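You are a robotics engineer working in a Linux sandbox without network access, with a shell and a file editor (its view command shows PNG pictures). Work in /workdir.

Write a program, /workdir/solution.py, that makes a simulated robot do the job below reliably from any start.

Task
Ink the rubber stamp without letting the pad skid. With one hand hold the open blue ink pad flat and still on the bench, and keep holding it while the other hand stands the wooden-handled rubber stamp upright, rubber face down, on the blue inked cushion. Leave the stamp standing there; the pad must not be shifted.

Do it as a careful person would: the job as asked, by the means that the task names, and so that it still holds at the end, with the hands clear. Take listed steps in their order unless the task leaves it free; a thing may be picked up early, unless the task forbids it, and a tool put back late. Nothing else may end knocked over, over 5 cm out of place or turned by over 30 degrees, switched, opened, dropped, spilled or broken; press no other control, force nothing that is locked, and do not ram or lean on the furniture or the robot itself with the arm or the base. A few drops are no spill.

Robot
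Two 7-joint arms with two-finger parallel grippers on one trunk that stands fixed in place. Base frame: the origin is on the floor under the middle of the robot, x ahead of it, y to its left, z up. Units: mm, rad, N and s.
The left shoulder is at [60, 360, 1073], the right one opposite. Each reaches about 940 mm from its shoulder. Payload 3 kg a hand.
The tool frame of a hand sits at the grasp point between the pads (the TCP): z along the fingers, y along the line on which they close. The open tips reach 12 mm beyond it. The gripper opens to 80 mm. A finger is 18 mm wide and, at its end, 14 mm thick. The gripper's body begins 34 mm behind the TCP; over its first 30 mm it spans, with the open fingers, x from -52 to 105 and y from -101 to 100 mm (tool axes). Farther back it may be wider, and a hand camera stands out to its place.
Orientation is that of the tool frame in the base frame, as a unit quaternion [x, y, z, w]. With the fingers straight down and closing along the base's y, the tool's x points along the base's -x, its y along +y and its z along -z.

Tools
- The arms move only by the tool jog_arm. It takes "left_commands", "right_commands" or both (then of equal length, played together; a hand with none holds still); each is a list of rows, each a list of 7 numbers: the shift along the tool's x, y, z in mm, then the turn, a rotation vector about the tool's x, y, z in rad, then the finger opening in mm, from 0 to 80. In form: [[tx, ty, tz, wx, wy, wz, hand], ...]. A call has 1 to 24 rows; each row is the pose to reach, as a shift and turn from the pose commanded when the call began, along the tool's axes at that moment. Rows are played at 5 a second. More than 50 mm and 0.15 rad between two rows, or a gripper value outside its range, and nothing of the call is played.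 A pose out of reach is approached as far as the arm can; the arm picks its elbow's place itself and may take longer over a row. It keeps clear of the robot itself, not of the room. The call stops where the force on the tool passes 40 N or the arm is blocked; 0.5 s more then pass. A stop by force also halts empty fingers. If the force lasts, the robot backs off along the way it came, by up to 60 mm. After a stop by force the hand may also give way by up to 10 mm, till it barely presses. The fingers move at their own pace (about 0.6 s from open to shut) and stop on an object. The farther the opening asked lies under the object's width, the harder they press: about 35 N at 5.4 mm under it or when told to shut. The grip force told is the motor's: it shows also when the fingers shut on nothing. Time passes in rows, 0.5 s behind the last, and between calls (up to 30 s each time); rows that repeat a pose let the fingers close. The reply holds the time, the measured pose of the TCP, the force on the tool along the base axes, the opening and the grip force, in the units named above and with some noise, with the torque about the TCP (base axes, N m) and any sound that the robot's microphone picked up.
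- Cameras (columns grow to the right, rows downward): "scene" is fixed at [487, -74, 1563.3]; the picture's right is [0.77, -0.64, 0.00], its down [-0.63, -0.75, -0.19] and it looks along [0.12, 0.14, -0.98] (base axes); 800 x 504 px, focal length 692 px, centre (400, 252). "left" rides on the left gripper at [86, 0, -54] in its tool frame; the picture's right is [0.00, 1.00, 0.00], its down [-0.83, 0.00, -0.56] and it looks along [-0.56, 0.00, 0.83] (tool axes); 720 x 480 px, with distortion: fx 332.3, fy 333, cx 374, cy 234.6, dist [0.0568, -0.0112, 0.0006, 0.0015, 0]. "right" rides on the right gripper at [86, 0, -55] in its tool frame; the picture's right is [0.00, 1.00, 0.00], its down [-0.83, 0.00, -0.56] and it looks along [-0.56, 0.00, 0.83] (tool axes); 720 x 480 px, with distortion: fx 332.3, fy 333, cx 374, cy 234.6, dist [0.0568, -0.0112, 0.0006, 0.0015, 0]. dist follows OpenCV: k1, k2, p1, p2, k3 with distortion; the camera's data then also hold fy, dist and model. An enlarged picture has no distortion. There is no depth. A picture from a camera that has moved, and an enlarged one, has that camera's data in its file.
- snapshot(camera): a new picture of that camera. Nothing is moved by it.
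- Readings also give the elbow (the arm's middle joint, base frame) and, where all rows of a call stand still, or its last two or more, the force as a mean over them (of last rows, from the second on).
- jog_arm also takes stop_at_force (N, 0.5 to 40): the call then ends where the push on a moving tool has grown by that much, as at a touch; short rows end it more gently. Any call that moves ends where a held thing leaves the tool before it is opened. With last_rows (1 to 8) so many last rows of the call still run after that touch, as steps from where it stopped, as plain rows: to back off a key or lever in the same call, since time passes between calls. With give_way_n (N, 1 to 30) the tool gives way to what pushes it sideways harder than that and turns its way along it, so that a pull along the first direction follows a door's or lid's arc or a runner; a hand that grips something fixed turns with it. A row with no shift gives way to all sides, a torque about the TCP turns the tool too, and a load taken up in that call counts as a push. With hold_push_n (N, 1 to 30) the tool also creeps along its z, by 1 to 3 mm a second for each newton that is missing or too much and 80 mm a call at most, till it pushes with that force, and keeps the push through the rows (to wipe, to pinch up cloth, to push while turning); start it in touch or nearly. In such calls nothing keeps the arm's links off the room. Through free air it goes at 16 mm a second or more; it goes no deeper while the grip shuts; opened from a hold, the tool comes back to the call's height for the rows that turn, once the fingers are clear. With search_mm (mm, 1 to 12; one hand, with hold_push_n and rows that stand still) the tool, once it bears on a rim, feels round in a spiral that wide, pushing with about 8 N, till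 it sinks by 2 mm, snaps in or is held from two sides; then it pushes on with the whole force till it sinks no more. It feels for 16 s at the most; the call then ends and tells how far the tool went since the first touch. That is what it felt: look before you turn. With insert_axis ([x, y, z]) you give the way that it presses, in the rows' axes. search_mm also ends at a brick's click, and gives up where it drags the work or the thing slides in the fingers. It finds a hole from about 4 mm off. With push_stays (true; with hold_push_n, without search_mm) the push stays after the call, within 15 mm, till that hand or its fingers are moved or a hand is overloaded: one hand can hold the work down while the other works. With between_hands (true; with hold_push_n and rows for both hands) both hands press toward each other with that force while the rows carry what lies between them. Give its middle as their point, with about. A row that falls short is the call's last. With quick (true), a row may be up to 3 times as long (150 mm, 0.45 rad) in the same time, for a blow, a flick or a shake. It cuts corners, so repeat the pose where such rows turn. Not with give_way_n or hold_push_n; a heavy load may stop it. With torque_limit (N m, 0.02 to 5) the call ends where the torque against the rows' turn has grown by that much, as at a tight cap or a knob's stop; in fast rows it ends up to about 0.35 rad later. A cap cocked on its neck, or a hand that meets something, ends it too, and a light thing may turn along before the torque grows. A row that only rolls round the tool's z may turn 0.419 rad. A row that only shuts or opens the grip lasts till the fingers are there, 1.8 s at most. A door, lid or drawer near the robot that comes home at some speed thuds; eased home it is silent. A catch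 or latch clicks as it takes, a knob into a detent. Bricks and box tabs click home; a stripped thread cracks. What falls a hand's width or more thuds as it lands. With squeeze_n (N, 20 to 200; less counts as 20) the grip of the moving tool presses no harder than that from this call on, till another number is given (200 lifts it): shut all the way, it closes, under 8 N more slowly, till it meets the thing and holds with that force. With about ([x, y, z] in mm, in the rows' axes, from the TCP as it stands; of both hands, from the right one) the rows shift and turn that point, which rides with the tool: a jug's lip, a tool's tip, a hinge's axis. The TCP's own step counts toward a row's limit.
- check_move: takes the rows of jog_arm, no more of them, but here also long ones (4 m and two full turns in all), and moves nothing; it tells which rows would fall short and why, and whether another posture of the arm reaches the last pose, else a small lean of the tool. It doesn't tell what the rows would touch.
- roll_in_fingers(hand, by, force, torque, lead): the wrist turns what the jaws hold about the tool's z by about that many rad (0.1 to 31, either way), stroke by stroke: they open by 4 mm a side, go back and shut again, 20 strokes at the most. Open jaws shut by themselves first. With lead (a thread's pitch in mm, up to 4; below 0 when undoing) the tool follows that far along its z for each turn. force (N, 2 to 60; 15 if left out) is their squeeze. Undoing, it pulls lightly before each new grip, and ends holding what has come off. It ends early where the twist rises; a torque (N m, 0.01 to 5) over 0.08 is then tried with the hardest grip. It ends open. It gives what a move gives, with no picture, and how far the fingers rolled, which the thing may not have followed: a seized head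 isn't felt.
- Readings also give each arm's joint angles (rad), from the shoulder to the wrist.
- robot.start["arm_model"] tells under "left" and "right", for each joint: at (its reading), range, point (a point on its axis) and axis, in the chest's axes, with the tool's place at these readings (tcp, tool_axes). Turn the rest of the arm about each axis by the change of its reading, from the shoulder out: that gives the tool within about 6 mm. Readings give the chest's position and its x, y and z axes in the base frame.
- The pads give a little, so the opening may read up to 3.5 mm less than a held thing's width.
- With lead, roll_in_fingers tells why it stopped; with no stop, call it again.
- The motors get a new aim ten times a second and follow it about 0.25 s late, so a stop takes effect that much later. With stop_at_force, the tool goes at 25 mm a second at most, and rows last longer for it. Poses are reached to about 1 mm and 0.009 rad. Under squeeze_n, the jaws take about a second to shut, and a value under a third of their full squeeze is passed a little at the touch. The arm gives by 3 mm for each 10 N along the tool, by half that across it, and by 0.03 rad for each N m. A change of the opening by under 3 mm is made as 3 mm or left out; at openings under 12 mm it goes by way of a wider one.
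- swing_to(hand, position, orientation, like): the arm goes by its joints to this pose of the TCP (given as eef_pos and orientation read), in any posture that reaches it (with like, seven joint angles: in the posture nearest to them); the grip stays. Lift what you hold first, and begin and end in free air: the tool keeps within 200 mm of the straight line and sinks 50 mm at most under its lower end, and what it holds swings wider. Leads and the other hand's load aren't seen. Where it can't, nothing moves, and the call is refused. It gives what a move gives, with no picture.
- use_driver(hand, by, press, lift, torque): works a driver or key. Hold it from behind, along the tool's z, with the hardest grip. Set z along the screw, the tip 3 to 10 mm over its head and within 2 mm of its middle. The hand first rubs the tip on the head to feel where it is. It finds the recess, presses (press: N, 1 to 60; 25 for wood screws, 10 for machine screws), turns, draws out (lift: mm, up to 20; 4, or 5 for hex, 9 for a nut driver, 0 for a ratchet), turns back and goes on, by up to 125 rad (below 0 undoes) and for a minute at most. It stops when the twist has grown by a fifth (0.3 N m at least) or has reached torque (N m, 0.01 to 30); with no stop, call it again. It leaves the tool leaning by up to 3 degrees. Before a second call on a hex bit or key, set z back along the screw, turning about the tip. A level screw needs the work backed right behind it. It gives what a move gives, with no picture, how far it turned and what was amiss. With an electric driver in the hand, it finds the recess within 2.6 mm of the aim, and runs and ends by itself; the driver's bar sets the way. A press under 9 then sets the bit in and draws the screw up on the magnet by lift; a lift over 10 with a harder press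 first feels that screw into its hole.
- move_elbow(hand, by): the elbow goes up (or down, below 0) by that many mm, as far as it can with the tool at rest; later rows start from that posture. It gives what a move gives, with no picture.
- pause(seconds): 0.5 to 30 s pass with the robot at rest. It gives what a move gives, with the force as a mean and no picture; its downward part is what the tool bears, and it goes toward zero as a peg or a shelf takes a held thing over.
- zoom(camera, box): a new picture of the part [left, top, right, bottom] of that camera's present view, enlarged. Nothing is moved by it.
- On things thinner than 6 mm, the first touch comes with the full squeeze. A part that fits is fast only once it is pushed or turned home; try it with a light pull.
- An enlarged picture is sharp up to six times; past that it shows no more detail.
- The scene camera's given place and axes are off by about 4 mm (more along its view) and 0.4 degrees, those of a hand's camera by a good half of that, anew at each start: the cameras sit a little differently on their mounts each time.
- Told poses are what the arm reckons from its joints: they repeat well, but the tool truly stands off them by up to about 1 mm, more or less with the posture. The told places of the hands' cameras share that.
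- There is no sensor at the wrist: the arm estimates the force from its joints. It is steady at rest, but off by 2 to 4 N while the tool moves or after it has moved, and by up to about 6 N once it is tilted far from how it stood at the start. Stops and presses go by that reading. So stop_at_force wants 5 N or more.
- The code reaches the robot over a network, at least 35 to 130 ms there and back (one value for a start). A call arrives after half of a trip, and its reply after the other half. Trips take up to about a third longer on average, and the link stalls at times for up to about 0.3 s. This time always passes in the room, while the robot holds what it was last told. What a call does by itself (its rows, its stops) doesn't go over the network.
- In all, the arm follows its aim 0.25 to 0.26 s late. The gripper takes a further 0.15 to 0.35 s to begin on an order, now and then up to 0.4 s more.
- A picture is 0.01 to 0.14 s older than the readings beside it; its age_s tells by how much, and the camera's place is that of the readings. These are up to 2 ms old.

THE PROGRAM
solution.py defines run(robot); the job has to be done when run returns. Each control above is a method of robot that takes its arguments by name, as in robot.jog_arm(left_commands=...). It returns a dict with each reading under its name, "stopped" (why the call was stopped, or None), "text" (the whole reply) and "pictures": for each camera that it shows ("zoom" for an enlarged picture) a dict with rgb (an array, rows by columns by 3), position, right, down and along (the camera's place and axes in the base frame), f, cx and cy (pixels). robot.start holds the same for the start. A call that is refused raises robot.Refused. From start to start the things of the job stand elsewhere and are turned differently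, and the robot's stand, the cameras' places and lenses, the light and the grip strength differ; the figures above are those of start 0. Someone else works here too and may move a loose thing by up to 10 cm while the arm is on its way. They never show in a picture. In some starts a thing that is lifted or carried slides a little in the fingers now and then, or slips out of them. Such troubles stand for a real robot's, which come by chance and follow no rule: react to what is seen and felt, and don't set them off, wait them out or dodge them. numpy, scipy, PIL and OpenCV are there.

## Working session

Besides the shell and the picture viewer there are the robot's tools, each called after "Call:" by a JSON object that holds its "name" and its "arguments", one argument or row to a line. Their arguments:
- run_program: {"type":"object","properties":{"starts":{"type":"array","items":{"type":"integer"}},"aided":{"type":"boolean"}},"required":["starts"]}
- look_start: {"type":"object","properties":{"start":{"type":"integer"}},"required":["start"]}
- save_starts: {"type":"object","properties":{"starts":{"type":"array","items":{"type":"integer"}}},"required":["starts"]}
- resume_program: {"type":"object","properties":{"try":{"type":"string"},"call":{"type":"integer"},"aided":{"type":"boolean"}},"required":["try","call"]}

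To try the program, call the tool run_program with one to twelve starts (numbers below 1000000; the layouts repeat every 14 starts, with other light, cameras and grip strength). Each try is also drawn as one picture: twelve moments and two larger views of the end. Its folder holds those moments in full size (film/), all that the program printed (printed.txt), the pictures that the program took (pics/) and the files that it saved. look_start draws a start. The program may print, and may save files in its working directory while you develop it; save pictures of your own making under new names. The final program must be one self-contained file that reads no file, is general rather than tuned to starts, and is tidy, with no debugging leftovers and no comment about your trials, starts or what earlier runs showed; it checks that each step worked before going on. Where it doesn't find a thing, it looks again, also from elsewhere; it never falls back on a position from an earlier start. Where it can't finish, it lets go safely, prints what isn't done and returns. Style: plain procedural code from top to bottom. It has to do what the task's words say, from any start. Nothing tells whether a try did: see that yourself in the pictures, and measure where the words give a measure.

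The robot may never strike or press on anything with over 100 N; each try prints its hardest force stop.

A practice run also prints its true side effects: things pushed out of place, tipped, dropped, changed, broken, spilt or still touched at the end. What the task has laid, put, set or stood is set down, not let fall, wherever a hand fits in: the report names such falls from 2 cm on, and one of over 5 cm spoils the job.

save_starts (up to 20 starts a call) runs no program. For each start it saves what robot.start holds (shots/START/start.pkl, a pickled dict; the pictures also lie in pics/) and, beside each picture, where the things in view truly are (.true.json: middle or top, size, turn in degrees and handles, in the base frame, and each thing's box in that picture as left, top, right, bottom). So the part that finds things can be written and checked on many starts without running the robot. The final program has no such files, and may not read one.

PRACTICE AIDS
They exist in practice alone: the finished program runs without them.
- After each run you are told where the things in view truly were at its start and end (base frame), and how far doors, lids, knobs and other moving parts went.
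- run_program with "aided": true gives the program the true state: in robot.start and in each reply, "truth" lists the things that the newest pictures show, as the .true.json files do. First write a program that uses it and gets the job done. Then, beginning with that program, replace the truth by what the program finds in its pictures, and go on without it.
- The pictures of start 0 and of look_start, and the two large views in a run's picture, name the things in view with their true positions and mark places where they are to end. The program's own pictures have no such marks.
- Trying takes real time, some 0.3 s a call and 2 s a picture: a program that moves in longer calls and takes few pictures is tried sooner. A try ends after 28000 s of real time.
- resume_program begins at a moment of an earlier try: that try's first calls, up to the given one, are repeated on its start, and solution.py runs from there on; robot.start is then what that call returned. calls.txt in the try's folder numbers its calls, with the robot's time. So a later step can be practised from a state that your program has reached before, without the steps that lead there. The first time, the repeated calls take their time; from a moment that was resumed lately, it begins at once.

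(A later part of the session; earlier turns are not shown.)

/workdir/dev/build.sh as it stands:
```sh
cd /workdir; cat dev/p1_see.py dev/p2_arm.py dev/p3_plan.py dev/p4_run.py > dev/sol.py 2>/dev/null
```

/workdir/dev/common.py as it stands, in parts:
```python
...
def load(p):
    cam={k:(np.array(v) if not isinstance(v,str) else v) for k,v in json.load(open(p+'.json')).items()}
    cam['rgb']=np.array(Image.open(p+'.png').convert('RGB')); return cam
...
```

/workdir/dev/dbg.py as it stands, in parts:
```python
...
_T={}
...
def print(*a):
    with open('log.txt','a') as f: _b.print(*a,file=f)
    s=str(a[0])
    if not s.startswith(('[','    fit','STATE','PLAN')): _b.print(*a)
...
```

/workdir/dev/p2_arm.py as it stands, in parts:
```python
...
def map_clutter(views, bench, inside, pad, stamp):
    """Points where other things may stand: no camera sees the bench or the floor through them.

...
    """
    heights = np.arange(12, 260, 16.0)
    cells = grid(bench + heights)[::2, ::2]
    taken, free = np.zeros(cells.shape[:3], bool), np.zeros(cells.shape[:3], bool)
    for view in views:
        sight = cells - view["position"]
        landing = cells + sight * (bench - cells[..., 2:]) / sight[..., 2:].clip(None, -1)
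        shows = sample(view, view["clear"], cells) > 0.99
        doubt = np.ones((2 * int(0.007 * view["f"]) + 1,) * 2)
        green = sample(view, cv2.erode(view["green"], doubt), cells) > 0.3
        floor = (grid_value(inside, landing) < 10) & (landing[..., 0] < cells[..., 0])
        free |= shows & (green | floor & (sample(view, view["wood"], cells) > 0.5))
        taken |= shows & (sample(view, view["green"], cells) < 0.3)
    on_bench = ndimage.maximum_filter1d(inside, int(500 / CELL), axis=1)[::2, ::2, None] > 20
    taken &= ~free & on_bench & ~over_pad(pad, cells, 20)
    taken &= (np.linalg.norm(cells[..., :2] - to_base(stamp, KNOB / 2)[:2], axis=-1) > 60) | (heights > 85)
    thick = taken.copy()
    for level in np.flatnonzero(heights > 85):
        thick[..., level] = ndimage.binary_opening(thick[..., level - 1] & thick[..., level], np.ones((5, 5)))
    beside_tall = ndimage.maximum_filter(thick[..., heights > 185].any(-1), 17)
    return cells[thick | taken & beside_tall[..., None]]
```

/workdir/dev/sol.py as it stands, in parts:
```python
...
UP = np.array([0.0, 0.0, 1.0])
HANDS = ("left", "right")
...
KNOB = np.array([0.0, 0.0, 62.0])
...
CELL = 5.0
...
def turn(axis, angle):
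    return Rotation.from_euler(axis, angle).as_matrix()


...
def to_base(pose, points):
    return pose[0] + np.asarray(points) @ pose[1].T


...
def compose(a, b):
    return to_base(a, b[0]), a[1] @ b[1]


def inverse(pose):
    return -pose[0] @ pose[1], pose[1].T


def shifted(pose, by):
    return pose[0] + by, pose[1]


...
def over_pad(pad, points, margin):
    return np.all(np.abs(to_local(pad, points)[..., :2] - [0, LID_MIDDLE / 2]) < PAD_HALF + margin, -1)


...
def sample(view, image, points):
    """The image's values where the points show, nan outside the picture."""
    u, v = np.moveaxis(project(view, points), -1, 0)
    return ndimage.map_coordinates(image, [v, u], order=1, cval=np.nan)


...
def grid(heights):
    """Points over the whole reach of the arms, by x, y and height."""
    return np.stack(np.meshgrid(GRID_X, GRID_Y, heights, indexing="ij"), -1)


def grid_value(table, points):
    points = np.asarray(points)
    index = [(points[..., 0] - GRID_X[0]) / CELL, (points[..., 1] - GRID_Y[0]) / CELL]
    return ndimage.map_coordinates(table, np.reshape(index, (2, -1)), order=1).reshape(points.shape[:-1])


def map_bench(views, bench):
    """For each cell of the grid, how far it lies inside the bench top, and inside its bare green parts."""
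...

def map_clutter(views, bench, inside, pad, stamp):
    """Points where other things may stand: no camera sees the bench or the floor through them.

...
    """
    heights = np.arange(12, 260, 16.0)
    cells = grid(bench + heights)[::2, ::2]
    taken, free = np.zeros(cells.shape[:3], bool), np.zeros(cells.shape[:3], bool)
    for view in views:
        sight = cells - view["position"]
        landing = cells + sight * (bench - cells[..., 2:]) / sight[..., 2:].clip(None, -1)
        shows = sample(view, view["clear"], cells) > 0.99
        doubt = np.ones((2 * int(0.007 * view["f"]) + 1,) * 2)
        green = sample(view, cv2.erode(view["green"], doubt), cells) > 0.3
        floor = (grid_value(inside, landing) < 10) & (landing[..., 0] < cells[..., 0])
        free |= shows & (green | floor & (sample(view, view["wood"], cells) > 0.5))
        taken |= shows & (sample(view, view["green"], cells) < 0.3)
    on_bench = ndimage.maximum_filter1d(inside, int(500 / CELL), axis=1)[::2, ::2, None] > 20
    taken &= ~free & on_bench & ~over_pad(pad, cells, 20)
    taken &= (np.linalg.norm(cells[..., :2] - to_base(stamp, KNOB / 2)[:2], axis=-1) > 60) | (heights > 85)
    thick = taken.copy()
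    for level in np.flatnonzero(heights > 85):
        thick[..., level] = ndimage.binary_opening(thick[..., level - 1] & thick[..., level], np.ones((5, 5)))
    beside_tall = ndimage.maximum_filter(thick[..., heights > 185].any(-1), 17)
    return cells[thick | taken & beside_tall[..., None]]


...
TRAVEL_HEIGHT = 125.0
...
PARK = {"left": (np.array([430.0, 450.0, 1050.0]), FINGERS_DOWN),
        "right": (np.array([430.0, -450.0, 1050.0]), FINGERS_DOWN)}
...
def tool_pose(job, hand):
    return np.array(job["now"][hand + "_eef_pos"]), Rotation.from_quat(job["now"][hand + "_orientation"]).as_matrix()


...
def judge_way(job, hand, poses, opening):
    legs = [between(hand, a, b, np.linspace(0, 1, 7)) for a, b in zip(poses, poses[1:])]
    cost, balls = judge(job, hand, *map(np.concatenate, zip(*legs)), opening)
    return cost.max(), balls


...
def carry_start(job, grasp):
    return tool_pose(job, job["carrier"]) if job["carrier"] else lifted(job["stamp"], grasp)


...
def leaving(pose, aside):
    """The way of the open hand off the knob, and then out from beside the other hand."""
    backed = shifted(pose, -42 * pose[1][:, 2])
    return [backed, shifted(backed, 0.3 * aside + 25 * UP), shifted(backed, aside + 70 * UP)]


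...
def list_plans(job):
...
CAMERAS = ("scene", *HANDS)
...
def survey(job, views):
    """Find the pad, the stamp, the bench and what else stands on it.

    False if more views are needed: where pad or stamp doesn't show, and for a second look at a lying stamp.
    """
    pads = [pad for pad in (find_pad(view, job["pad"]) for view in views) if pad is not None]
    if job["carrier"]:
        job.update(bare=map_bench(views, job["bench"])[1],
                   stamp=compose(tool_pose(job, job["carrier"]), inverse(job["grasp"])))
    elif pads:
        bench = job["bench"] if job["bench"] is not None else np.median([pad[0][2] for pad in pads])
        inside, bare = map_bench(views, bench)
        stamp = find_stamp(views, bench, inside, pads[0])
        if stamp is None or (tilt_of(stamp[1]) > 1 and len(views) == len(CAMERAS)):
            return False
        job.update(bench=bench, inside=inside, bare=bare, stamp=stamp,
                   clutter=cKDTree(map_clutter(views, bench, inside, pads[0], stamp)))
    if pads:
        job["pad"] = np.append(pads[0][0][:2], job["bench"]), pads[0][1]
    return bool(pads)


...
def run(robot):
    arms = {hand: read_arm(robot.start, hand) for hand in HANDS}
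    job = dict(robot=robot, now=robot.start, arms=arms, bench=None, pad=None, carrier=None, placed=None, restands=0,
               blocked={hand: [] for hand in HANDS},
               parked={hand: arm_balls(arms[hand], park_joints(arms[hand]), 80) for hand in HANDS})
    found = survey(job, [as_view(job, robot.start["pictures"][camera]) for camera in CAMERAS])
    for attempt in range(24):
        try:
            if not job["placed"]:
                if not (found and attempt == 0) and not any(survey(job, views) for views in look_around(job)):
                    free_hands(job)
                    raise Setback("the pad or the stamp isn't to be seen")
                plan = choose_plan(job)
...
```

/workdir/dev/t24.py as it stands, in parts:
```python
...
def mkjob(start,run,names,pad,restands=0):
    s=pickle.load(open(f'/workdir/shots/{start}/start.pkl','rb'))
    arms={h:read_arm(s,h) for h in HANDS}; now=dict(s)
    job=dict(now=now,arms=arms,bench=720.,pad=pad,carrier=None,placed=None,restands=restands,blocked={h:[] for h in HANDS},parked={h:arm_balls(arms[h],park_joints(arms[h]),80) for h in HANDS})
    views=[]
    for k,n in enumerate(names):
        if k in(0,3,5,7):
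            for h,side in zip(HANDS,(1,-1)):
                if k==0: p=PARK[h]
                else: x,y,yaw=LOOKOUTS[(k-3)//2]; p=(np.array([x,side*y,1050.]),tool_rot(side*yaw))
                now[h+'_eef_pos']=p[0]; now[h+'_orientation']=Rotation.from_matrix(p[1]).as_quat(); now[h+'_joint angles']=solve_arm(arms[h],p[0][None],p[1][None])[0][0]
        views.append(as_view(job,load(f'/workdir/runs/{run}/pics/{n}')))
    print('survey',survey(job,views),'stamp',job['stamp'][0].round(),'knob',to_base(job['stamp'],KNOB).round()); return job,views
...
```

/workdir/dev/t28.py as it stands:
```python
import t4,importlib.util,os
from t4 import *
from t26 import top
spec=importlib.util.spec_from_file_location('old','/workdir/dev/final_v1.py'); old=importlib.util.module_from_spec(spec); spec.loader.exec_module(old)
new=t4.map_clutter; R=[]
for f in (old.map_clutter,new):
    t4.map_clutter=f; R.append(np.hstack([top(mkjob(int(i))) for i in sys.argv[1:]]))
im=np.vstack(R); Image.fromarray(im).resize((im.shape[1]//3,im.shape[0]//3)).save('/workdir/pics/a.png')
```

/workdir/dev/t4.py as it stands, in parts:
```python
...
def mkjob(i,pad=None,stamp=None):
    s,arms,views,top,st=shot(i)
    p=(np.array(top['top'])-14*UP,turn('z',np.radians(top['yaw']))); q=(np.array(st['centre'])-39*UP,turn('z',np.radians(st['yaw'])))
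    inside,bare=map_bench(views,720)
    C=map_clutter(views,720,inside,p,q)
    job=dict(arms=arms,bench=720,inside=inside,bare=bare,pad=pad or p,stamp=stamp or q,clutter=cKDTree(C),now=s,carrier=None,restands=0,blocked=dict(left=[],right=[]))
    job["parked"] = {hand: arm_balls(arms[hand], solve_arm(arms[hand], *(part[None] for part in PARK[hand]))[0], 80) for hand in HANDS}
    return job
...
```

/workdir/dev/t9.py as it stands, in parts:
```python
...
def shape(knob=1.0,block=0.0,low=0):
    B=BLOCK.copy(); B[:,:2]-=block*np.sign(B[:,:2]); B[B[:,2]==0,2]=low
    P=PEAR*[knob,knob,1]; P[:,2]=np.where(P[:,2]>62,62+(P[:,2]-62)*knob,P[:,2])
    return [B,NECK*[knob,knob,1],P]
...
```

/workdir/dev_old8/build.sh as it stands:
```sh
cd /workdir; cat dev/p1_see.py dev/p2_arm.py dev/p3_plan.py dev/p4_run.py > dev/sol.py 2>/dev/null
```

View /workdir/pics/a.png

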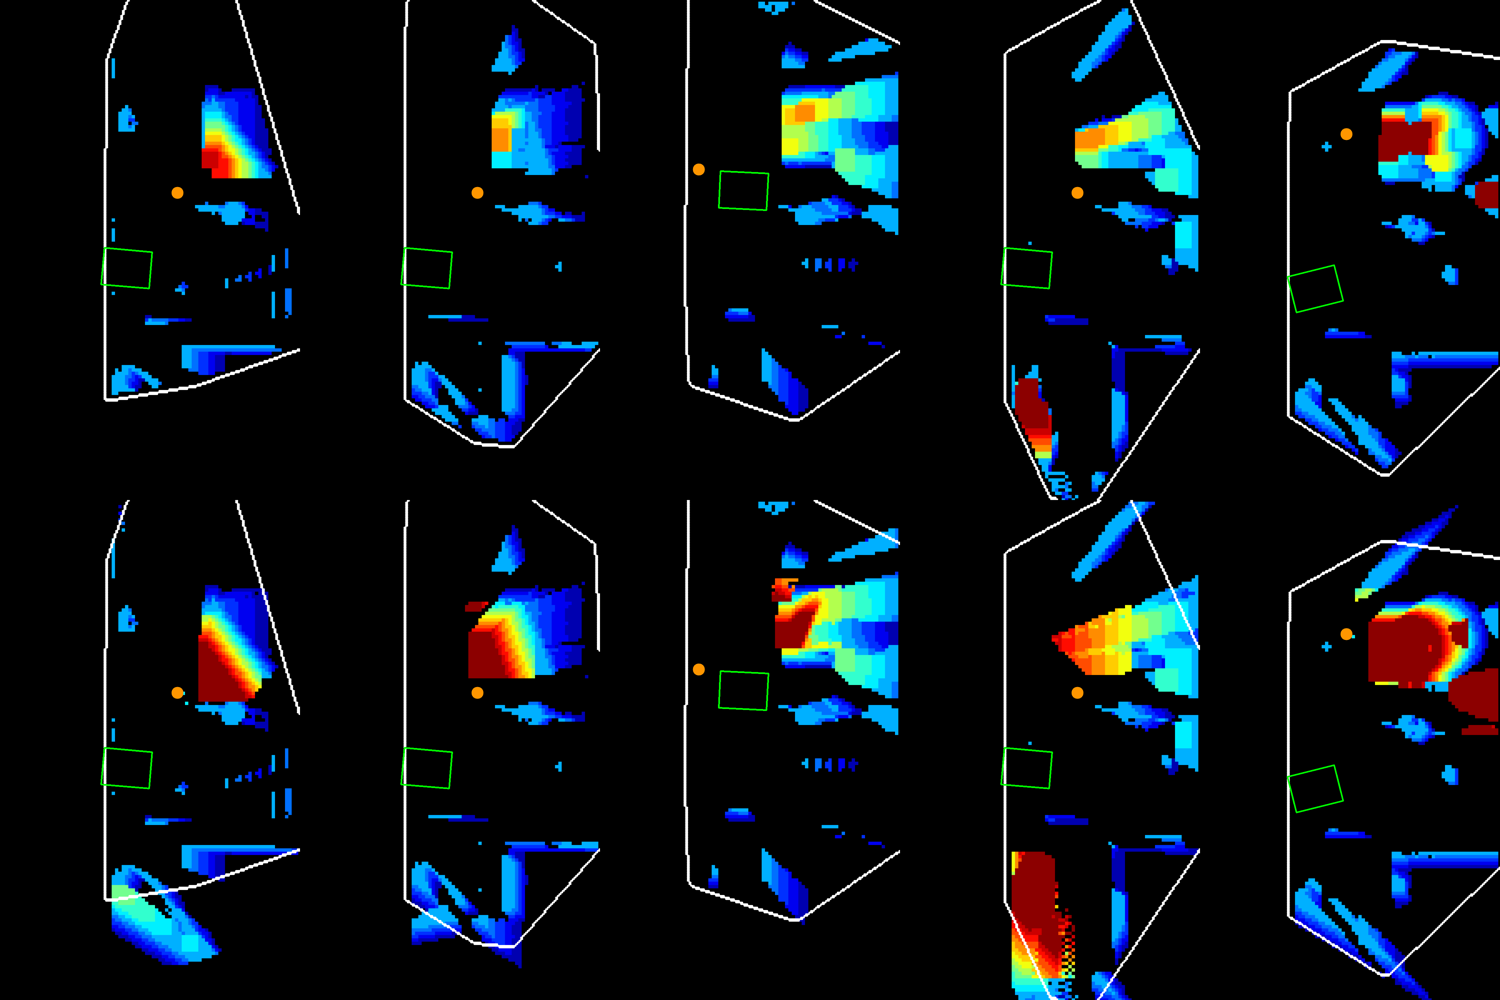

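```bash
cd /workdir/dev; python - <<'E'
def sub(f,a,b):
    s=open(f).read(); assert s.count(a)==1,(f,a,s.count(a)); open(f,'w').write(s.replace(a,b))
sub('p2_arm.py','''    taken, free = np.zeros(cells.shape[:3], bool), np.zeros(cells.shape[:3], bool)
''','''    votes, free = np.zeros(cells.shape[:3], int), np.zeros(cells.shape[:3], bool)
''')
sub('p2_arm.py','''        taken |= shows & (sample''','''        votes += shows & (sample''')
sub('p2_arm.py','''    taken &= ~free & on_bench''','''    taken = (votes > 0) & ~free & on_bench''')
sub('p2_arm.py','''thick | taken & beside_tall''','''thick | taken & (votes > 1) & beside_tall''')
E
sh build.sh; python t26.py > /tmp/o.txt; cp ../pics/a.png ../pics/b.png; python t28.py 6 34 10 20 53; python - <<'E'
from PIL import Image
a,b=Image.open('/workdir/pics/a.png'),Image.open('/workdir/pics/b.png').resize((900,500))
W=Image.new('RGB',(1500,1000)); W.paste(a.crop((0,500,1500,1000)),(0,0)); W.paste(b,(0,500)); W.save('/workdir/pics/a.png')
E
```

```text
(no output)
```

View /workdir/pics/a.png

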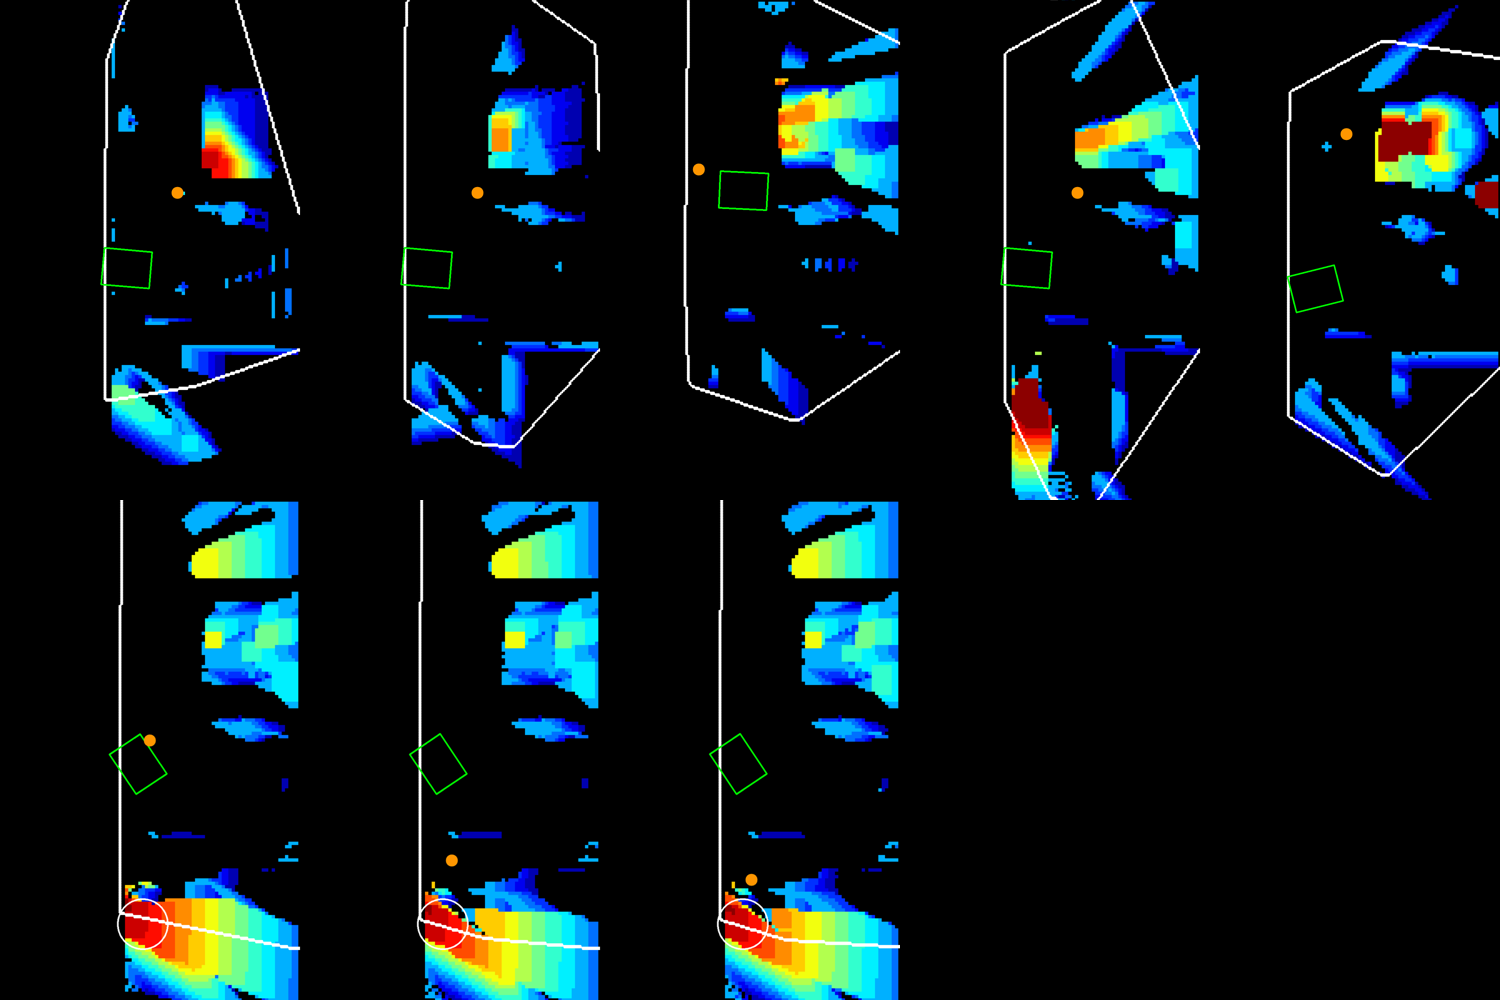

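```bash
cd /workdir/dev; cat > t29.py <<'E'
from t4 import *
import os,glob
def jug_points(i):
    T=sum((json.load(open(f))['things'] for f in glob.glob(f'/workdir/shots/{i}/pics/*.true.json')),[])
    pen=[a for a in T if a['name']=='marker pen']
    if not pen: return None
    c=np.array(pen[0]['centre'][:2])+[-122,-262]; d=np.array([np.cos(np.radians(78)),np.sin(np.radians(78))])
    P=[[*(c+r*np.array([np.cos(a),np.sin(a)])),z] for z in range(725,965,10) for r in (min(70,45+(z-720)*.2),30) for a in np.arange(0,6.28,.15)]
    P+=[[*(c+r*d+s*np.array([d[1],-d[0]])),z] for z in range(750,920,10) for r in range(70,122,10) for s in (-12,12)]
    return cKDTree(P)
def clearances(job,plan,J):
    stamper, holder, pad = plan["stamper"], plan["holder"], job["pad"]
    hold, goal = compose(pad, plan["hold"]), compose(pad, plan["goal"]); aside=plan['aside']
    start, down = carry_start(job, plan["grasp"]), compose(goal, plan["grasp"]); over = shifted(down, 19 * UP)
    W=dict(come=(holder,[PARK[holder], shifted(hold, TRAVEL_HEIGHT * UP), hold]),carry=(stamper,[start, shifted(over, aside), over]),leave=(stamper,[down, *leaving(down, aside), PARK[stamper]]))
    out={}
    for k,(h,p) in W.items():
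        if h=='right': b=judge_way(job,h,p,56)[1]; out[k]=int((J.query(b[...,:3])[0]-b[...,3]).min())
    return out
if __name__=='__main__':
  rng=np.random.default_rng(int(sys.argv[1]))
  for i in [3,4,11,12,13,0,2,5,6,8,9][int(sys.argv[1])::2]:
    J=jug_points(i)
    if J is None: print(i,'no pen'); continue
    job=mkjob(i); pad=job['pad']; P=list_plans(job)[0]; print(i,pad[0].round(),'nominal',clearances(job,P,J),flush=True)
    down=compose(compose(pad,P['goal']),P['grasp']); w=shifted(down,P['aside']+19*UP); S=P['stamper']
    job['now']=dict(job['now']); job['now'][S+'_eef_pos']=w[0]; job['now'][S+'_orientation']=Rotation.from_matrix(w[1]).as_quat(); job['carrier']=S; job['grasp']=P['grasp']; job['stamp']=compose(w,inverse(P['grasp']))
    for a in (-125,-90,-55):
        job['pad']=(pad[0]+95*np.array([np.cos(np.radians(a)),np.sin(np.radians(a)),0]),turn('z',rng.uniform(-.15,.15))@pad[1])
        Q=list_plans(job); print('    ',a,Q and (round(Q[0]['cost']),clearances(job,Q[0],J)),flush=True)
E
(python t29.py 0 > /tmp/c0.txt 2>&1 &) ; timeout 500 python t29.py 1 > /tmp/c1.txt 2>&1; sleep 30; cat /tmp/c0.txt /tmp/c1.txt
```

```text
3 [ 676. -134.  720.] nominal {'carry': 98, 'leave': 90}
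     -125 (74, {'carry': 64, 'leave': 58})
     -90 (202, {'carry': -15, 'leave': -6})
     -55 (314, {'carry': 36, 'leave': 48})
11 [ 681. -109.  720.] nominal {'come': 86}
     -125 (47, {'come': 66})
     -90 (94, {'come': 32})
     -55 []
13 [735. -68. 720.] nominal {'carry': 121, 'leave': 57}
     -125 (29, {'carry': 89, 'leave': 39})
     -90 (72, {'carry': 1, 'leave': 2})
     -55 (63, {'carry': 27, 'leave': 20})
2 [754. -50. 720.] nominal {'come': 129}
     -125 (95, {'come': 93})
     -90 (114, {'come': 106})
     -55 []
6 [716. -58. 720.] nominal {'come': 123}
     -125 (209, {'come': 54})
     -90 (126, {'come': 65})
     -55 (236, {'come': 44})
9 [764.  -7. 720.] nominal {'come': 122}
     -125 (36, {'come': 109})
4 [ 696. -105.  720.] nominal {'carry': 117, 'leave': 50}
     -125 (31, {'carry': 81, 'leave': 41})
     -90 (41, {'carry': 87, 'leave': 33})
     -55 (82, {'carry': 83, 'leave': 17})
12 [828. -78. 720.] nominal {'carry': 93, 'leave': 53}
     -125 (163, {'carry': 8, 'leave': -21})
     -90 (169, {'carry': 0, 'leave': -19})
     -55 (275, {'carry': 26, 'leave': -10})
0 [612.  -1. 720.] nominal {'carry': 182, 'leave': 99}
     -125 (41, {'carry': 115, 'leave': 75})
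     -90 (41, {'carry': 113, 'leave': 67})
     -55 (39, {'carry': 103, 'leave': 68})
5 [803. -57. 720.] nominal {'come': 129}
     -125 (70, {'come': 103})
     -90 []
     -55 []
8 no pen
```

```bash
cd /workdir/dev; python - <<'E'
def sub(f,a,b):
    s=open(f).read(); assert s.count(a)==1,(f,a,s.count(a)); open(f,'w').write(s.replace(a,b))
s=open('p2_arm.py').read(); i=s.index('def map_clutter')
s=s[:i]+'''def map_clutter(job, views):
    """Points where other things may stand: no camera has yet seen the bench or the floor through them.

    High up, thin parts count only beside tall, thick ones; alone they are the lines of sight to flat things.
    """
    heights = np.arange(12, 260, 16.0)
    cells, votes = grid(job["bench"] + heights)[::2, ::2], 0
    for view in views:
        sight = cells - view["position"]
        landing = cells + sight * (job["bench"] - cells[..., 2:]) / sight[..., 2:].clip(None, -1)
        shows = sample(view, view["clear"], cells) > 0.99
        doubt = np.ones((2 * int(0.007 * view["f"]) + 1,) * 2)
        green = sample(view, cv2.erode(view["green"], doubt), cells) > 0.3
        floor = (grid_value(job["inside"], landing) < 10) & (landing[..., 0] < cells[..., 0])
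        job["free"] |= shows & (green | floor & (sample(view, view["wood"], cells) > 0.5))
        votes += np.int32(shows & (sample(view, view["green"], cells) < 0.3))
    on_bench = ndimage.maximum_filter1d(job["inside"], int(500 / CELL), axis=1)[::2, ::2, None] > 20
    at_stamp = (np.linalg.norm(cells[..., :2] - to_base(job["stamp"], KNOB / 2)[:2], axis=-1) < 60) & (heights < 85)
    job["taken"] |= (votes > 0) & on_bench
    job["taken"] &= ~(job["free"] | at_stamp | over_pad(job["pad"], cells, 20))
    thick = job["taken"].copy()
    for level in np.flatnonzero(heights > 85):
        thick[..., level] = ndimage.binary_opening(thick[..., level - 1] & thick[..., level], np.ones((5, 5)))
    beside_tall = ndimage.maximum_filter(thick[..., heights > 185].any(-1), 17)
    return cKDTree(cells[thick | job["taken"] & (votes > 1) & beside_tall[..., None]])
'''
open('p2_arm.py','w').write(s)
sub('p4_run.py','''        job.update(bare=map_bench(views, job["bench"])[1],
                   stamp=compose(tool_pose(job, job["carrier"]), inverse(job["grasp"])))
''','''        job.update(bare=map_bench(views, job["bench"])[1],
                   stamp=compose(tool_pose(job, job["carrier"]), inverse(job["grasp"])))
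        views = [view for view, camera in zip(views, CAMERAS) if camera != job["carrier"]]
''')
sub('p4_run.py','''        job.update(bench=bench, inside=inside, bare=bare, stamp=stamp,
                   clutter=cKDTree(map_clutter(views, bench, inside, pads[0], stamp)))
''','''        job.update(bench=bench, inside=inside, bare=bare, stamp=stamp)
''')
sub('p4_run.py','''        job["pad"] = np.append(pads[0][0][:2], job["bench"]), pads[0][1]
''','''        job["pad"] = np.append(pads[0][0][:2], job["bench"]), pads[0][1]
        job["clutter"] = map_clutter(job, views)
''')
sub('p4_run.py','''               blocked={hand: [] for hand in HANDS},
''','''               free=False, taken=False, blocked={hand: [] for hand in HANDS},
''')
sub('t4.py','''    C=map_clutter(views,720,inside,p,q)
''','''    J=dict(bench=720,inside=inside,pad=p,stamp=q,free=False,taken=False); C=map_clutter(J,views).data
''')
sub('t4.py',"job=dict(arms=arms,","job=dict(free=J['free'],taken=J['taken'],arms=arms,")
sub('t24.py',"job=dict(now=now,","job=dict(free=False,taken=False,now=now,")
sub('t17.py',"job=dict(now=now,","job=dict(free=False,taken=False,now=now,")
E
sh build.sh; awk 'length>120' sol.py; cat >> dbg.py <<'E'
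_mc=map_clutter
def map_clutter(job,views):
    tree=_mc(job,views); d=tree.data
    im=np.zeros((1500,900,3),np.uint8)
    for x,y,z in d[np.argsort(d[:,2])]: cv2.rectangle(im,(int(x-305),int(745-y)),(int(x-296),int(754-y)),tuple(int(c) for c in cv2.applyColorMap(np.uint8([[min(255,z-job['bench'])]]),cv2.COLORMAP_JET)[0,0]),-1)
    im[cv2.resize(np.uint8(abs(job['inside'])<6).T[::-1],(900,1500))>0]=255
    cv2.polylines(im,[np.int32([(p[0]-300,750-p[1]) for p in to_base(job['pad'],[[-55,-36,0],[55,-36,0],[55,108,0],[-55,108,0]])])],True,(0,255,0),3)
    cv2.circle(im,(int(job['stamp'][0][0]-300),int(750-job['stamp'][0][1])),18,(0,150,255) if not job['carrier'] else (255,0,255),-1)
    _T['m']=_T.get('m',0)+1; cv2.imwrite('map%02d.png'%_T['m'],cv2.resize(im,(300,500),interpolation=cv2.INTER_AREA))
    return tree
E
sh mk.sh; python t26.py | head -3 | cut -c1-150
```

```text
survey True stamp [750.  28. 736.] knob [810.  13. 736.]
left False 44 pick [-194.  -25.    0.] room 93 at [864.   0. 834.  24.] | goal [780. 150. 736.] [-74. -25.   0.] lying 1 room 46 at [847. 207. 830.  2
left False 90 pick [-201.  -24.    4.] room 94 at [864.  -3. 833.  24.] | goal [780. 150. 736.] [-81. -24.   4.] lying 1 room 53 at [843. 195. 835.  2
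```

Call:
{"name": "run_program", "arguments": {
  "starts": [126,128,133,136,138,139,142,145,151,152,153,34],
  "aided": true
}}

```text
start 126: the program ran to its end; ended at 159 s after 70 calls; force stops 0; side effects: none; picture: runs/047_start126/film.png
truly, at the start (base frame, mm): ink pad middle [605.0, 35.0, 728.0], turned 11.0 degrees; rubber stamp middle [762.0, 11.0, 759.0], turned 49.0 degrees; ink pad top [612.0, -1.0, 734.0], turned 11.0 degrees; jug base middle [628.0, -522.0, 960.0], turned 78.0 degrees; based vacuum jug middle [633.0, -498.0, 841.0], turned 78.0 degrees; marker pen middle [750.0, -260.0, 729.0], turned 0.0 degrees; jug lid middle [629.0, -519.0, 729.0], turned to 0.0 degrees (shut 0.0, open 70.0)
truly, at the end (base frame, mm): ink pad middle [632.0, -40.0, 728.0], turned 12.0 degrees; rubber stamp middle [638.0, -76.0, 773.0], turned -169.0 degrees; ink pad top [639.0, -75.0, 734.0], turned 12.0 degrees; jug base middle [628.0, -522.0, 960.0], turned 78.0 degrees; based vacuum jug middle [633.0, -498.0, 841.0], turned 78.0 degrees; jug lid middle [629.0, -519.0, 729.0], turned to 0.0 degrees (shut 0.0, open 70.0); socket wrench middle [638.0, -688.0, 756.0], turned -136.0 degrees
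truly, parts that move: jug lid turns from 0 (shut) to 70 (open) degrees: 0 at the start, 0 to 0 on the way, 0 at the end
Setback: the pad isn't where it was
Setback: the pad or the stamp isn't to be seen
Done: the stamp stands on the cushion.

start 128: the program ran to its end; ended at 78 s after 38 calls; force stops 0; side effects: none; picture: runs/047_start128/film.png
truly, at the start (base frame, mm): ink pad middle [790.0, -49.0, 728.0], turned -89.0 degrees; rubber stamp middle [706.0, 73.0, 759.0], turned -74.0 degrees; ink pad top [754.0, -50.0, 734.0], turned -89.0 degrees; marker pen middle [800.0, -310.0, 729.0], turned 0.0 degrees; based vacuum jug middle [683.0, -548.0, 841.0], turned 78.0 degrees; jug lid middle [679.0, -569.0, 729.0], turned to 0.0 degrees (shut 0.0, open 70.0)
truly, at the end (base frame, mm): ink pad middle [790.0, -49.0, 728.0], turned -90.0 degrees; rubber stamp middle [755.0, -43.0, 773.0], turned -91.0 degrees; ink pad top [754.0, -50.0, 734.0], turned -90.0 degrees; jug base middle [678.0, -572.0, 960.0], turned 78.0 degrees; based vacuum jug middle [683.0, -548.0, 841.0], turned 78.0 degrees; jug lid middle [679.0, -569.0, 729.0], turned to 0.0 degrees (shut 0.0, open 70.0)
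truly, parts that move: jug lid turns from 0 (shut) to 70 (open) degrees: 0 at the start, 0 to 0 on the way, 0 at the end
Done: the stamp stands on the cushion.

start 133: the program ran to its end; ended at 123 s after 51 calls; force stops 0; side effects: none; picture: runs/047_start133/film.png
truly, at the start (base frame, mm): ink pad middle [735.0, 54.0, 728.0], turned -137.0 degrees; rubber stamp middle [665.0, 294.0, 759.0], turned -148.0 degrees; ink pad top [710.0, 80.0, 734.0], turned -137.0 degrees; based vacuum jug middle [683.0, -498.0, 841.0], turned 78.0 degrees; socket wrench middle [688.0, -688.0, 756.0], turned -136.0 degrees; jug base middle [761.0, -850.0, 878.0], turned 80.0 degrees; jug base middle [761.0, -850.0, 860.0], turned -171.0 degrees; jug base middle [760.0, -850.0, 842.0], turned 35.0 degrees; jug base middle [761.0, -850.0, 824.0], turned 156.0 degrees; jug base middle [760.0, -850.0, 806.0], turned 62.0 degrees; jug base middle [760.0, -850.0, 788.0], turned -36.0 degrees; jug base middle [759.0, -850.0, 770.0], turned 9.0 degrees; jug base middle [760.0, -849.0, 752.0], turned 172.0 degrees; jug base middle [760.0, -850.0, 734.0], turned -157.0 degrees; jug base middle [676.0, -971.0, 770.0], turned 108.0 degrees; jug base middle [676.0, -972.0, 752.0], turned 62.0 degrees
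truly, at the end (base frame, mm): ink pad middle [812.0, 107.0, 728.0], turned -143.0 degrees; rubber stamp middle [791.0, 133.0, 773.0], turned -146.0 degrees; ink pad top [790.0, 136.0, 734.0], turned -143.0 degrees; jug base middle [678.0, -522.0, 960.0], turned 78.0 degrees; based vacuum jug middle [683.0, -498.0, 841.0], turned 78.0 degrees; jug lid middle [679.0, -519.0, 729.0], turned to 0.0 degrees (shut 0.0, open 70.0)
truly, parts that move: jug lid turns from 0 (shut) to 70 (open) degrees: 0 at the start, 0 to 0 on the way, 0 at the end
Setback: the pad isn't where it was
Done: the stamp stands on the cushion.

start 136: the program ran to its end; ended at 76 s after 36 calls; force stops 0; side effects: none; picture: runs/047_start136/film.png
truly, at the start (base frame, mm): ink pad middle [731.0, 178.0, 728.0], turned -93.0 degrees; rubber stamp middle [596.0, 242.0, 759.0], turned -70.0 degrees; ink pad top [695.0, 180.0, 734.0], turned -93.0 degrees; marker pen middle [750.0, -210.0, 729.0], turned 0.0 degrees
truly, at the end (base frame, mm): ink pad middle [732.0, 178.0, 728.0], turned -93.0 degrees; rubber stamp middle [693.0, 178.0, 773.0], turned -92.0 degrees; ink pad top [696.0, 180.0, 734.0], turned -93.0 degrees; jug base middle [628.0, -472.0, 960.0], turned 78.0 degrees; based vacuum jug middle [633.0, -448.0, 841.0], turned 78.0 degrees; jug lid middle [629.0, -469.0, 729.0], turned to 0.0 degrees (shut 0.0, open 70.0); socket wrench middle [638.0, -638.0, 756.0], turned -136.0 degrees
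truly, parts that move: jug lid turns from 0 (shut) to 70 (open) degrees: 0 at the start, 0 to 0 on the way, 0 at the end
Done: the stamp stands on the cushion.

start 138: the program ran to its end; ended at 93 s after 36 calls; force stops 0; side effects: none; picture: runs/047_start138/film.png
truly, at the start (base frame, mm): ink pad middle [792.0, -76.0, 728.0], turned 86.0 degrees; rubber stamp middle [619.0, 197.0, 759.0], turned 3.0 degrees; ink pad top [828.0, -78.0, 734.0], turned 86.0 degrees; marker pen middle [750.0, -260.0, 729.0], turned 0.0 degrees; based vacuum jug middle [633.0, -498.0, 841.0], turned 78.0 degrees; jug lid middle [629.0, -519.0, 729.0], turned to 0.0 degrees (shut 0.0, open 70.0)
truly, at the end (base frame, mm): ink pad middle [793.0, -77.0, 728.0], turned 86.0 degrees; rubber stamp middle [831.0, -81.0, 773.0], turned 84.0 degrees; ink pad top [829.0, -79.0, 734.0], turned 86.0 degrees; jug base middle [628.0, -522.0, 960.0], turned 78.0 degrees; based vacuum jug middle [633.0, -498.0, 841.0], turned 78.0 degrees; jug lid middle [629.0, -519.0, 729.0], turned to 0.0 degrees (shut 0.0, open 70.0); socket wrench middle [638.0, -688.0, 756.0], turned -136.0 degrees
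truly, parts that move: jug lid turns from 0 (shut) to 70 (open) degrees: 0 at the start, 0 to 0 on the way, 0 at the end
Done: the stamp stands on the cushion.

start 139: the program ran to its end; ended at 85 s after 40 calls; force stops 0; side effects: none; picture: runs/047_start139/film.png
truly, at the start (base frame, mm): ink pad middle [714.0, -38.0, 728.0], turned 34.0 degrees; rubber stamp middle [725.0, 104.0, 759.0], turned 11.0 degrees; ink pad top [735.0, -68.0, 734.0], turned 34.0 degrees; jug base middle [728.0, -522.0, 960.0], turned 78.0 degrees; based vacuum jug middle [733.0, -498.0, 841.0], turned 78.0 degrees; marker pen middle [850.0, -260.0, 729.0], turned 0.0 degrees; jug lid middle [729.0, -519.0, 729.0], turned to 0.0 degrees (shut 0.0, open 70.0)
truly, at the end (base frame, mm): ink pad middle [714.0, -38.0, 728.0], turned 35.0 degrees; rubber stamp middle [736.0, -68.0, 773.0], turned 35.0 degrees; ink pad top [735.0, -68.0, 734.0], turned 35.0 degrees; jug base middle [728.0, -522.0, 960.0], turned 78.0 degrees; based vacuum jug middle [733.0, -498.0, 841.0], turned 78.0 degrees; jug lid middle [729.0, -519.0, 729.0], turned to 0.0 degrees (shut 0.0, open 70.0)
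truly, parts that move: jug lid turns from 0 (shut) to 70 (open) degrees: 0 at the start, 0 to 0 on the way, 0 at the end
Done: the stamp stands on the cushion.

start 142: the program ran to its end; ended at 129 s after 49 calls; force stops 0; side effects: none; picture: runs/047_start142/film.png
truly, at the start (base frame, mm): ink pad middle [790.0, -49.0, 728.0], turned -89.0 degrees; rubber stamp middle [706.0, 73.0, 759.0], turned -74.0 degrees; ink pad top [754.0, -50.0, 734.0], turned -89.0 degrees; marker pen middle [800.0, -310.0, 729.0], turned 0.0 degrees; based vacuum jug middle [683.0, -548.0, 841.0], turned 78.0 degrees; jug lid middle [679.0, -569.0, 729.0], turned to 0.0 degrees (shut 0.0, open 70.0)
truly, at the end (base frame, mm): ink pad middle [810.0, -93.0, 728.0], turned -84.0 degrees; rubber stamp middle [774.0, -88.0, 773.0], turned -83.0 degrees; ink pad top [774.0, -97.0, 734.0], turned -84.0 degrees; jug base middle [678.0, -572.0, 960.0], turned 78.0 degrees; based vacuum jug middle [683.0, -548.0, 841.0], turned 78.0 degrees; jug lid middle [679.0, -569.0, 729.0], turned to 0.0 degrees (shut 0.0, open 70.0)
truly, parts that move: jug lid turns from 0 (shut) to 70 (open) degrees: 0 at the start, 0 to 0 on the way, 0 at the end
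Setback: the pad isn't where it was
Done: the stamp stands on the cushion.

start 145: the program ran to its end; ended at 176 s after 70 calls; force stops 0; side effects: none; picture: runs/047_start145/film.png
truly, at the start (base frame, mm): ink pad middle [770.0, -71.0, 728.0], turned 113.0 degrees; rubber stamp middle [760.0, 218.0, 759.0], turned 158.0 degrees; ink pad top [803.0, -57.0, 734.0], turned 113.0 degrees; marker pen middle [800.0, -310.0, 729.0], turned 0.0 degrees; based vacuum jug middle [683.0, -548.0, 841.0], turned 78.0 degrees; jug lid middle [679.0, -569.0, 729.0], turned to 0.0 degrees (shut 0.0, open 70.0); socket wrench middle [1000.0, 10.0, 756.0], turned -10.0 degrees
truly, at the end (base frame, mm): ink pad middle [825.0, -120.0, 728.0], turned 107.0 degrees; rubber stamp middle [862.0, -119.0, 773.0], turned 107.0 degrees; ink pad top [860.0, -110.0, 734.0], turned 107.0 degrees; jug base middle [678.0, -572.0, 960.0], turned 78.0 degrees; based vacuum jug middle [683.0, -548.0, 841.0], turned 78.0 degrees; jug lid middle [679.0, -569.0, 729.0], turned to 0.0 degrees (shut 0.0, open 70.0)
truly, parts that move: jug lid turns from 0 (shut) to 70 (open) degrees: 0 at the start, 0 to 0 on the way, 0 at the end
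Setback: the pad isn't where it was
Done: the stamp stands on the cushion.

start 151: the program ran to its end; ended at 81 s after 36 calls; force stops 0; side effects: none; picture: runs/047_start151/film.png
truly, at the start (base frame, mm): ink pad middle [646.0, -117.0, 728.0], turned 104.0 degrees; rubber stamp middle [739.0, 348.0, 759.0], turned -138.0 degrees; ink pad top [681.0, -108.0, 734.0], turned 104.0 degrees; marker pen middle [750.0, -260.0, 729.0], turned 0.0 degrees; based vacuum jug middle [633.0, -498.0, 841.0], turned 78.0 degrees; jug lid middle [629.0, -519.0, 729.0], turned to 0.0 degrees (shut 0.0, open 70.0)
truly, at the end (base frame, mm): ink pad middle [647.0, -117.0, 728.0], turned 104.0 degrees; rubber stamp middle [684.0, -108.0, 773.0], turned 103.0 degrees; ink pad top [682.0, -108.0, 734.0], turned 104.0 degrees; jug base middle [628.0, -522.0, 960.0], turned 78.0 degrees; based vacuum jug middle [633.0, -498.0, 841.0], turned 78.0 degrees; jug lid middle [629.0, -519.0, 729.0], turned to 0.0 degrees (shut 0.0, open 70.0); socket wrench middle [638.0, -688.0, 756.0], turned -136.0 degrees
truly, parts that move: jug lid turns from 0 (shut) to 70 (open) degrees: 0 at the start, 0 to 0 on the way, 0 at the end
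Done: the stamp stands on the cushion.

start 152: the program ran to its end; ended at 139 s after 50 calls; force stops 0; side effects: none; picture: runs/047_start152/film.png
truly, at the start (base frame, mm): ink pad middle [792.0, -76.0, 728.0], turned 86.0 degrees; rubber stamp middle [619.0, 197.0, 759.0], turned 3.0 degrees; ink pad top [828.0, -78.0, 734.0], turned 86.0 degrees; marker pen middle [750.0, -260.0, 729.0], turned 0.0 degrees; based vacuum jug middle [633.0, -498.0, 841.0], turned 78.0 degrees
truly, at the end (base frame, mm): ink pad middle [792.0, -76.0, 728.0], turned 87.0 degrees; rubber stamp middle [828.0, -90.0, 773.0], turned 83.0 degrees; ink pad top [828.0, -78.0, 734.0], turned 87.0 degrees; jug base middle [628.0, -522.0, 960.0], turned 78.0 degrees; based vacuum jug middle [633.0, -498.0, 841.0], turned 78.0 degrees; jug lid middle [629.0, -519.0, 729.0], turned to 0.0 degrees (shut 0.0, open 70.0); socket wrench middle [638.0, -688.0, 756.0], turned -136.0 degrees
truly, parts that move: jug lid turns from 0 (shut) to 70 (open) degrees: 0 at the start, 0 to 0 on the way, 0 at the end
Setback: the stamp isn't between the fingers
Done: the stamp stands on the cushion.

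start 153: the program ran to its end; ended at 1054 s after 234 calls; force stops 0; side effects: stamp tipped; picture: runs/047_start153/film.png
truly, at the start (base frame, mm): ink pad middle [714.0, -38.0, 728.0], turned 34.0 degrees; rubber stamp middle [725.0, 104.0, 759.0], turned 11.0 degrees; ink pad top [735.0, -68.0, 734.0], turned 34.0 degrees; jug base middle [728.0, -522.0, 960.0], turned 78.0 degrees; based vacuum jug middle [733.0, -498.0, 841.0], turned 78.0 degrees; jug lid middle [729.0, -519.0, 729.0], turned to 0.0 degrees (shut 0.0, open 70.0); marker pen middle [850.0, -260.0, 729.0], turned 0.0 degrees; socket wrench middle [738.0, -688.0, 756.0], turned -136.0 degrees
truly, at the end (base frame, mm): ink pad middle [760.0, 46.0, 728.0], turned 36.0 degrees; rubber stamp middle [822.0, -223.0, 736.0], turned 44.0 degrees; ink pad top [781.0, 17.0, 734.0], turned 36.0 degrees; jug base middle [728.0, -522.0, 960.0], turned 78.0 degrees; based vacuum jug middle [733.0, -498.0, 841.0], turned 78.0 degrees; jug lid middle [729.0, -519.0, 729.0], turned to 0.0 degrees (shut 0.0, open 70.0)
truly, parts that move: jug lid turns from 0 (shut) to 70 (open) degrees: 0 at the start, 0 to 0 on the way, 0 at the end
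Setback: the pad isn't where it was
Setback: the stamp isn't between the fingers
Setback: the right hand didn't get where it should (stopped in row 7 (right hand): the force on the tool changed by as much as was asked; the commanded pose now lies on the row's line, as far along as the tool got)
Setback: the right hand didn't get where it should (stopped in row 6 (right hand): the force on the tool changed by as much as was asked; the commanded pose now lies on the row's line, as far along as the tool got)
Setback: there is no way for both hands to work at the pad, as things lie
Setback: there is no way for both hands to work at the pad, as things lie
Setback: there is no way for both hands to work at the pad, as things lie
Setback: there is no way for both hands to work at the pad, as things lie
Setback: there is no way for both hands to work at the pad, as things lie
Setback: there is no way for both hands to work at the pad, as things lie
Setback: there is no way for both hands to work at the pad, as things lie
Setback: there is no way for both hands to work at the pad, as things lie
Setback: there is no way for both hands to work at the pad, as things lie
Setback: there is no way for both hands to work at the pad, as things lie
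Setback: there is no way for both hands to work at the pad, as things lie
Setback: there is no way for both hands to work at the pad, as things lie
Setback: there is no way for both hands to work at the pad, as things lie
Setback: there is no way for both hands to work at the pad, as things lie
Setback: there is no way for both hands to work at the pad, as things lie
Setback: there is no way for both hands to work at the pad, as things lie
Setback: there is no way for both hands to work at the pad, as things lie
Setback: there is no way for both hands to work at the pad, as things lie
Setback: there is no way for both hands to work at the pad, as things lie
Setback: there is no way for both hands to work at the pad, as things lie
Not done: the stamp has not been stood on the cushion of the held pad.

start 34: the program ran to its end; ended at 106 s after 54 calls; force stops 0; side effects: none; picture: runs/047_start34/film.png
truly, at the start (base frame, mm): ink pad middle [680.0, -55.0, 728.0], turned 85.0 degrees; rubber stamp middle [832.0, 172.0, 759.0], turned 108.0 degrees; ink pad top [716.0, -58.0, 734.0], turned 85.0 degrees; marker pen middle [800.0, -210.0, 729.0], turned 0.0 degrees; jug base middle [678.0, -472.0, 960.0], turned 78.0 degrees; based vacuum jug middle [683.0, -448.0, 841.0], turned 78.0 degrees; jug lid middle [679.0, -469.0, 729.0], turned to 0.0 degrees (shut 0.0, open 70.0)
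truly, at the end (base frame, mm): ink pad middle [684.0, -111.0, 728.0], turned 84.0 degrees; rubber stamp middle [720.0, -106.0, 773.0], turned 83.0 degrees; ink pad top [720.0, -115.0, 734.0], turned 84.0 degrees; jug base middle [678.0, -472.0, 960.0], turned 78.0 degrees; based vacuum jug middle [683.0, -448.0, 841.0], turned 78.0 degrees; jug lid middle [679.0, -469.0, 729.0], turned to 0.0 degrees (shut 0.0, open 70.0); socket wrench middle [688.0, -638.0, 756.0], turned -136.0 degrees
truly, parts that move: jug lid turns from 0 (shut) to 70 (open) degrees: 0 at the start, 0 to 0 on the way, 0 at the end
Setback: the pad isn't where it was
Done: the stamp stands on the cushion.
```

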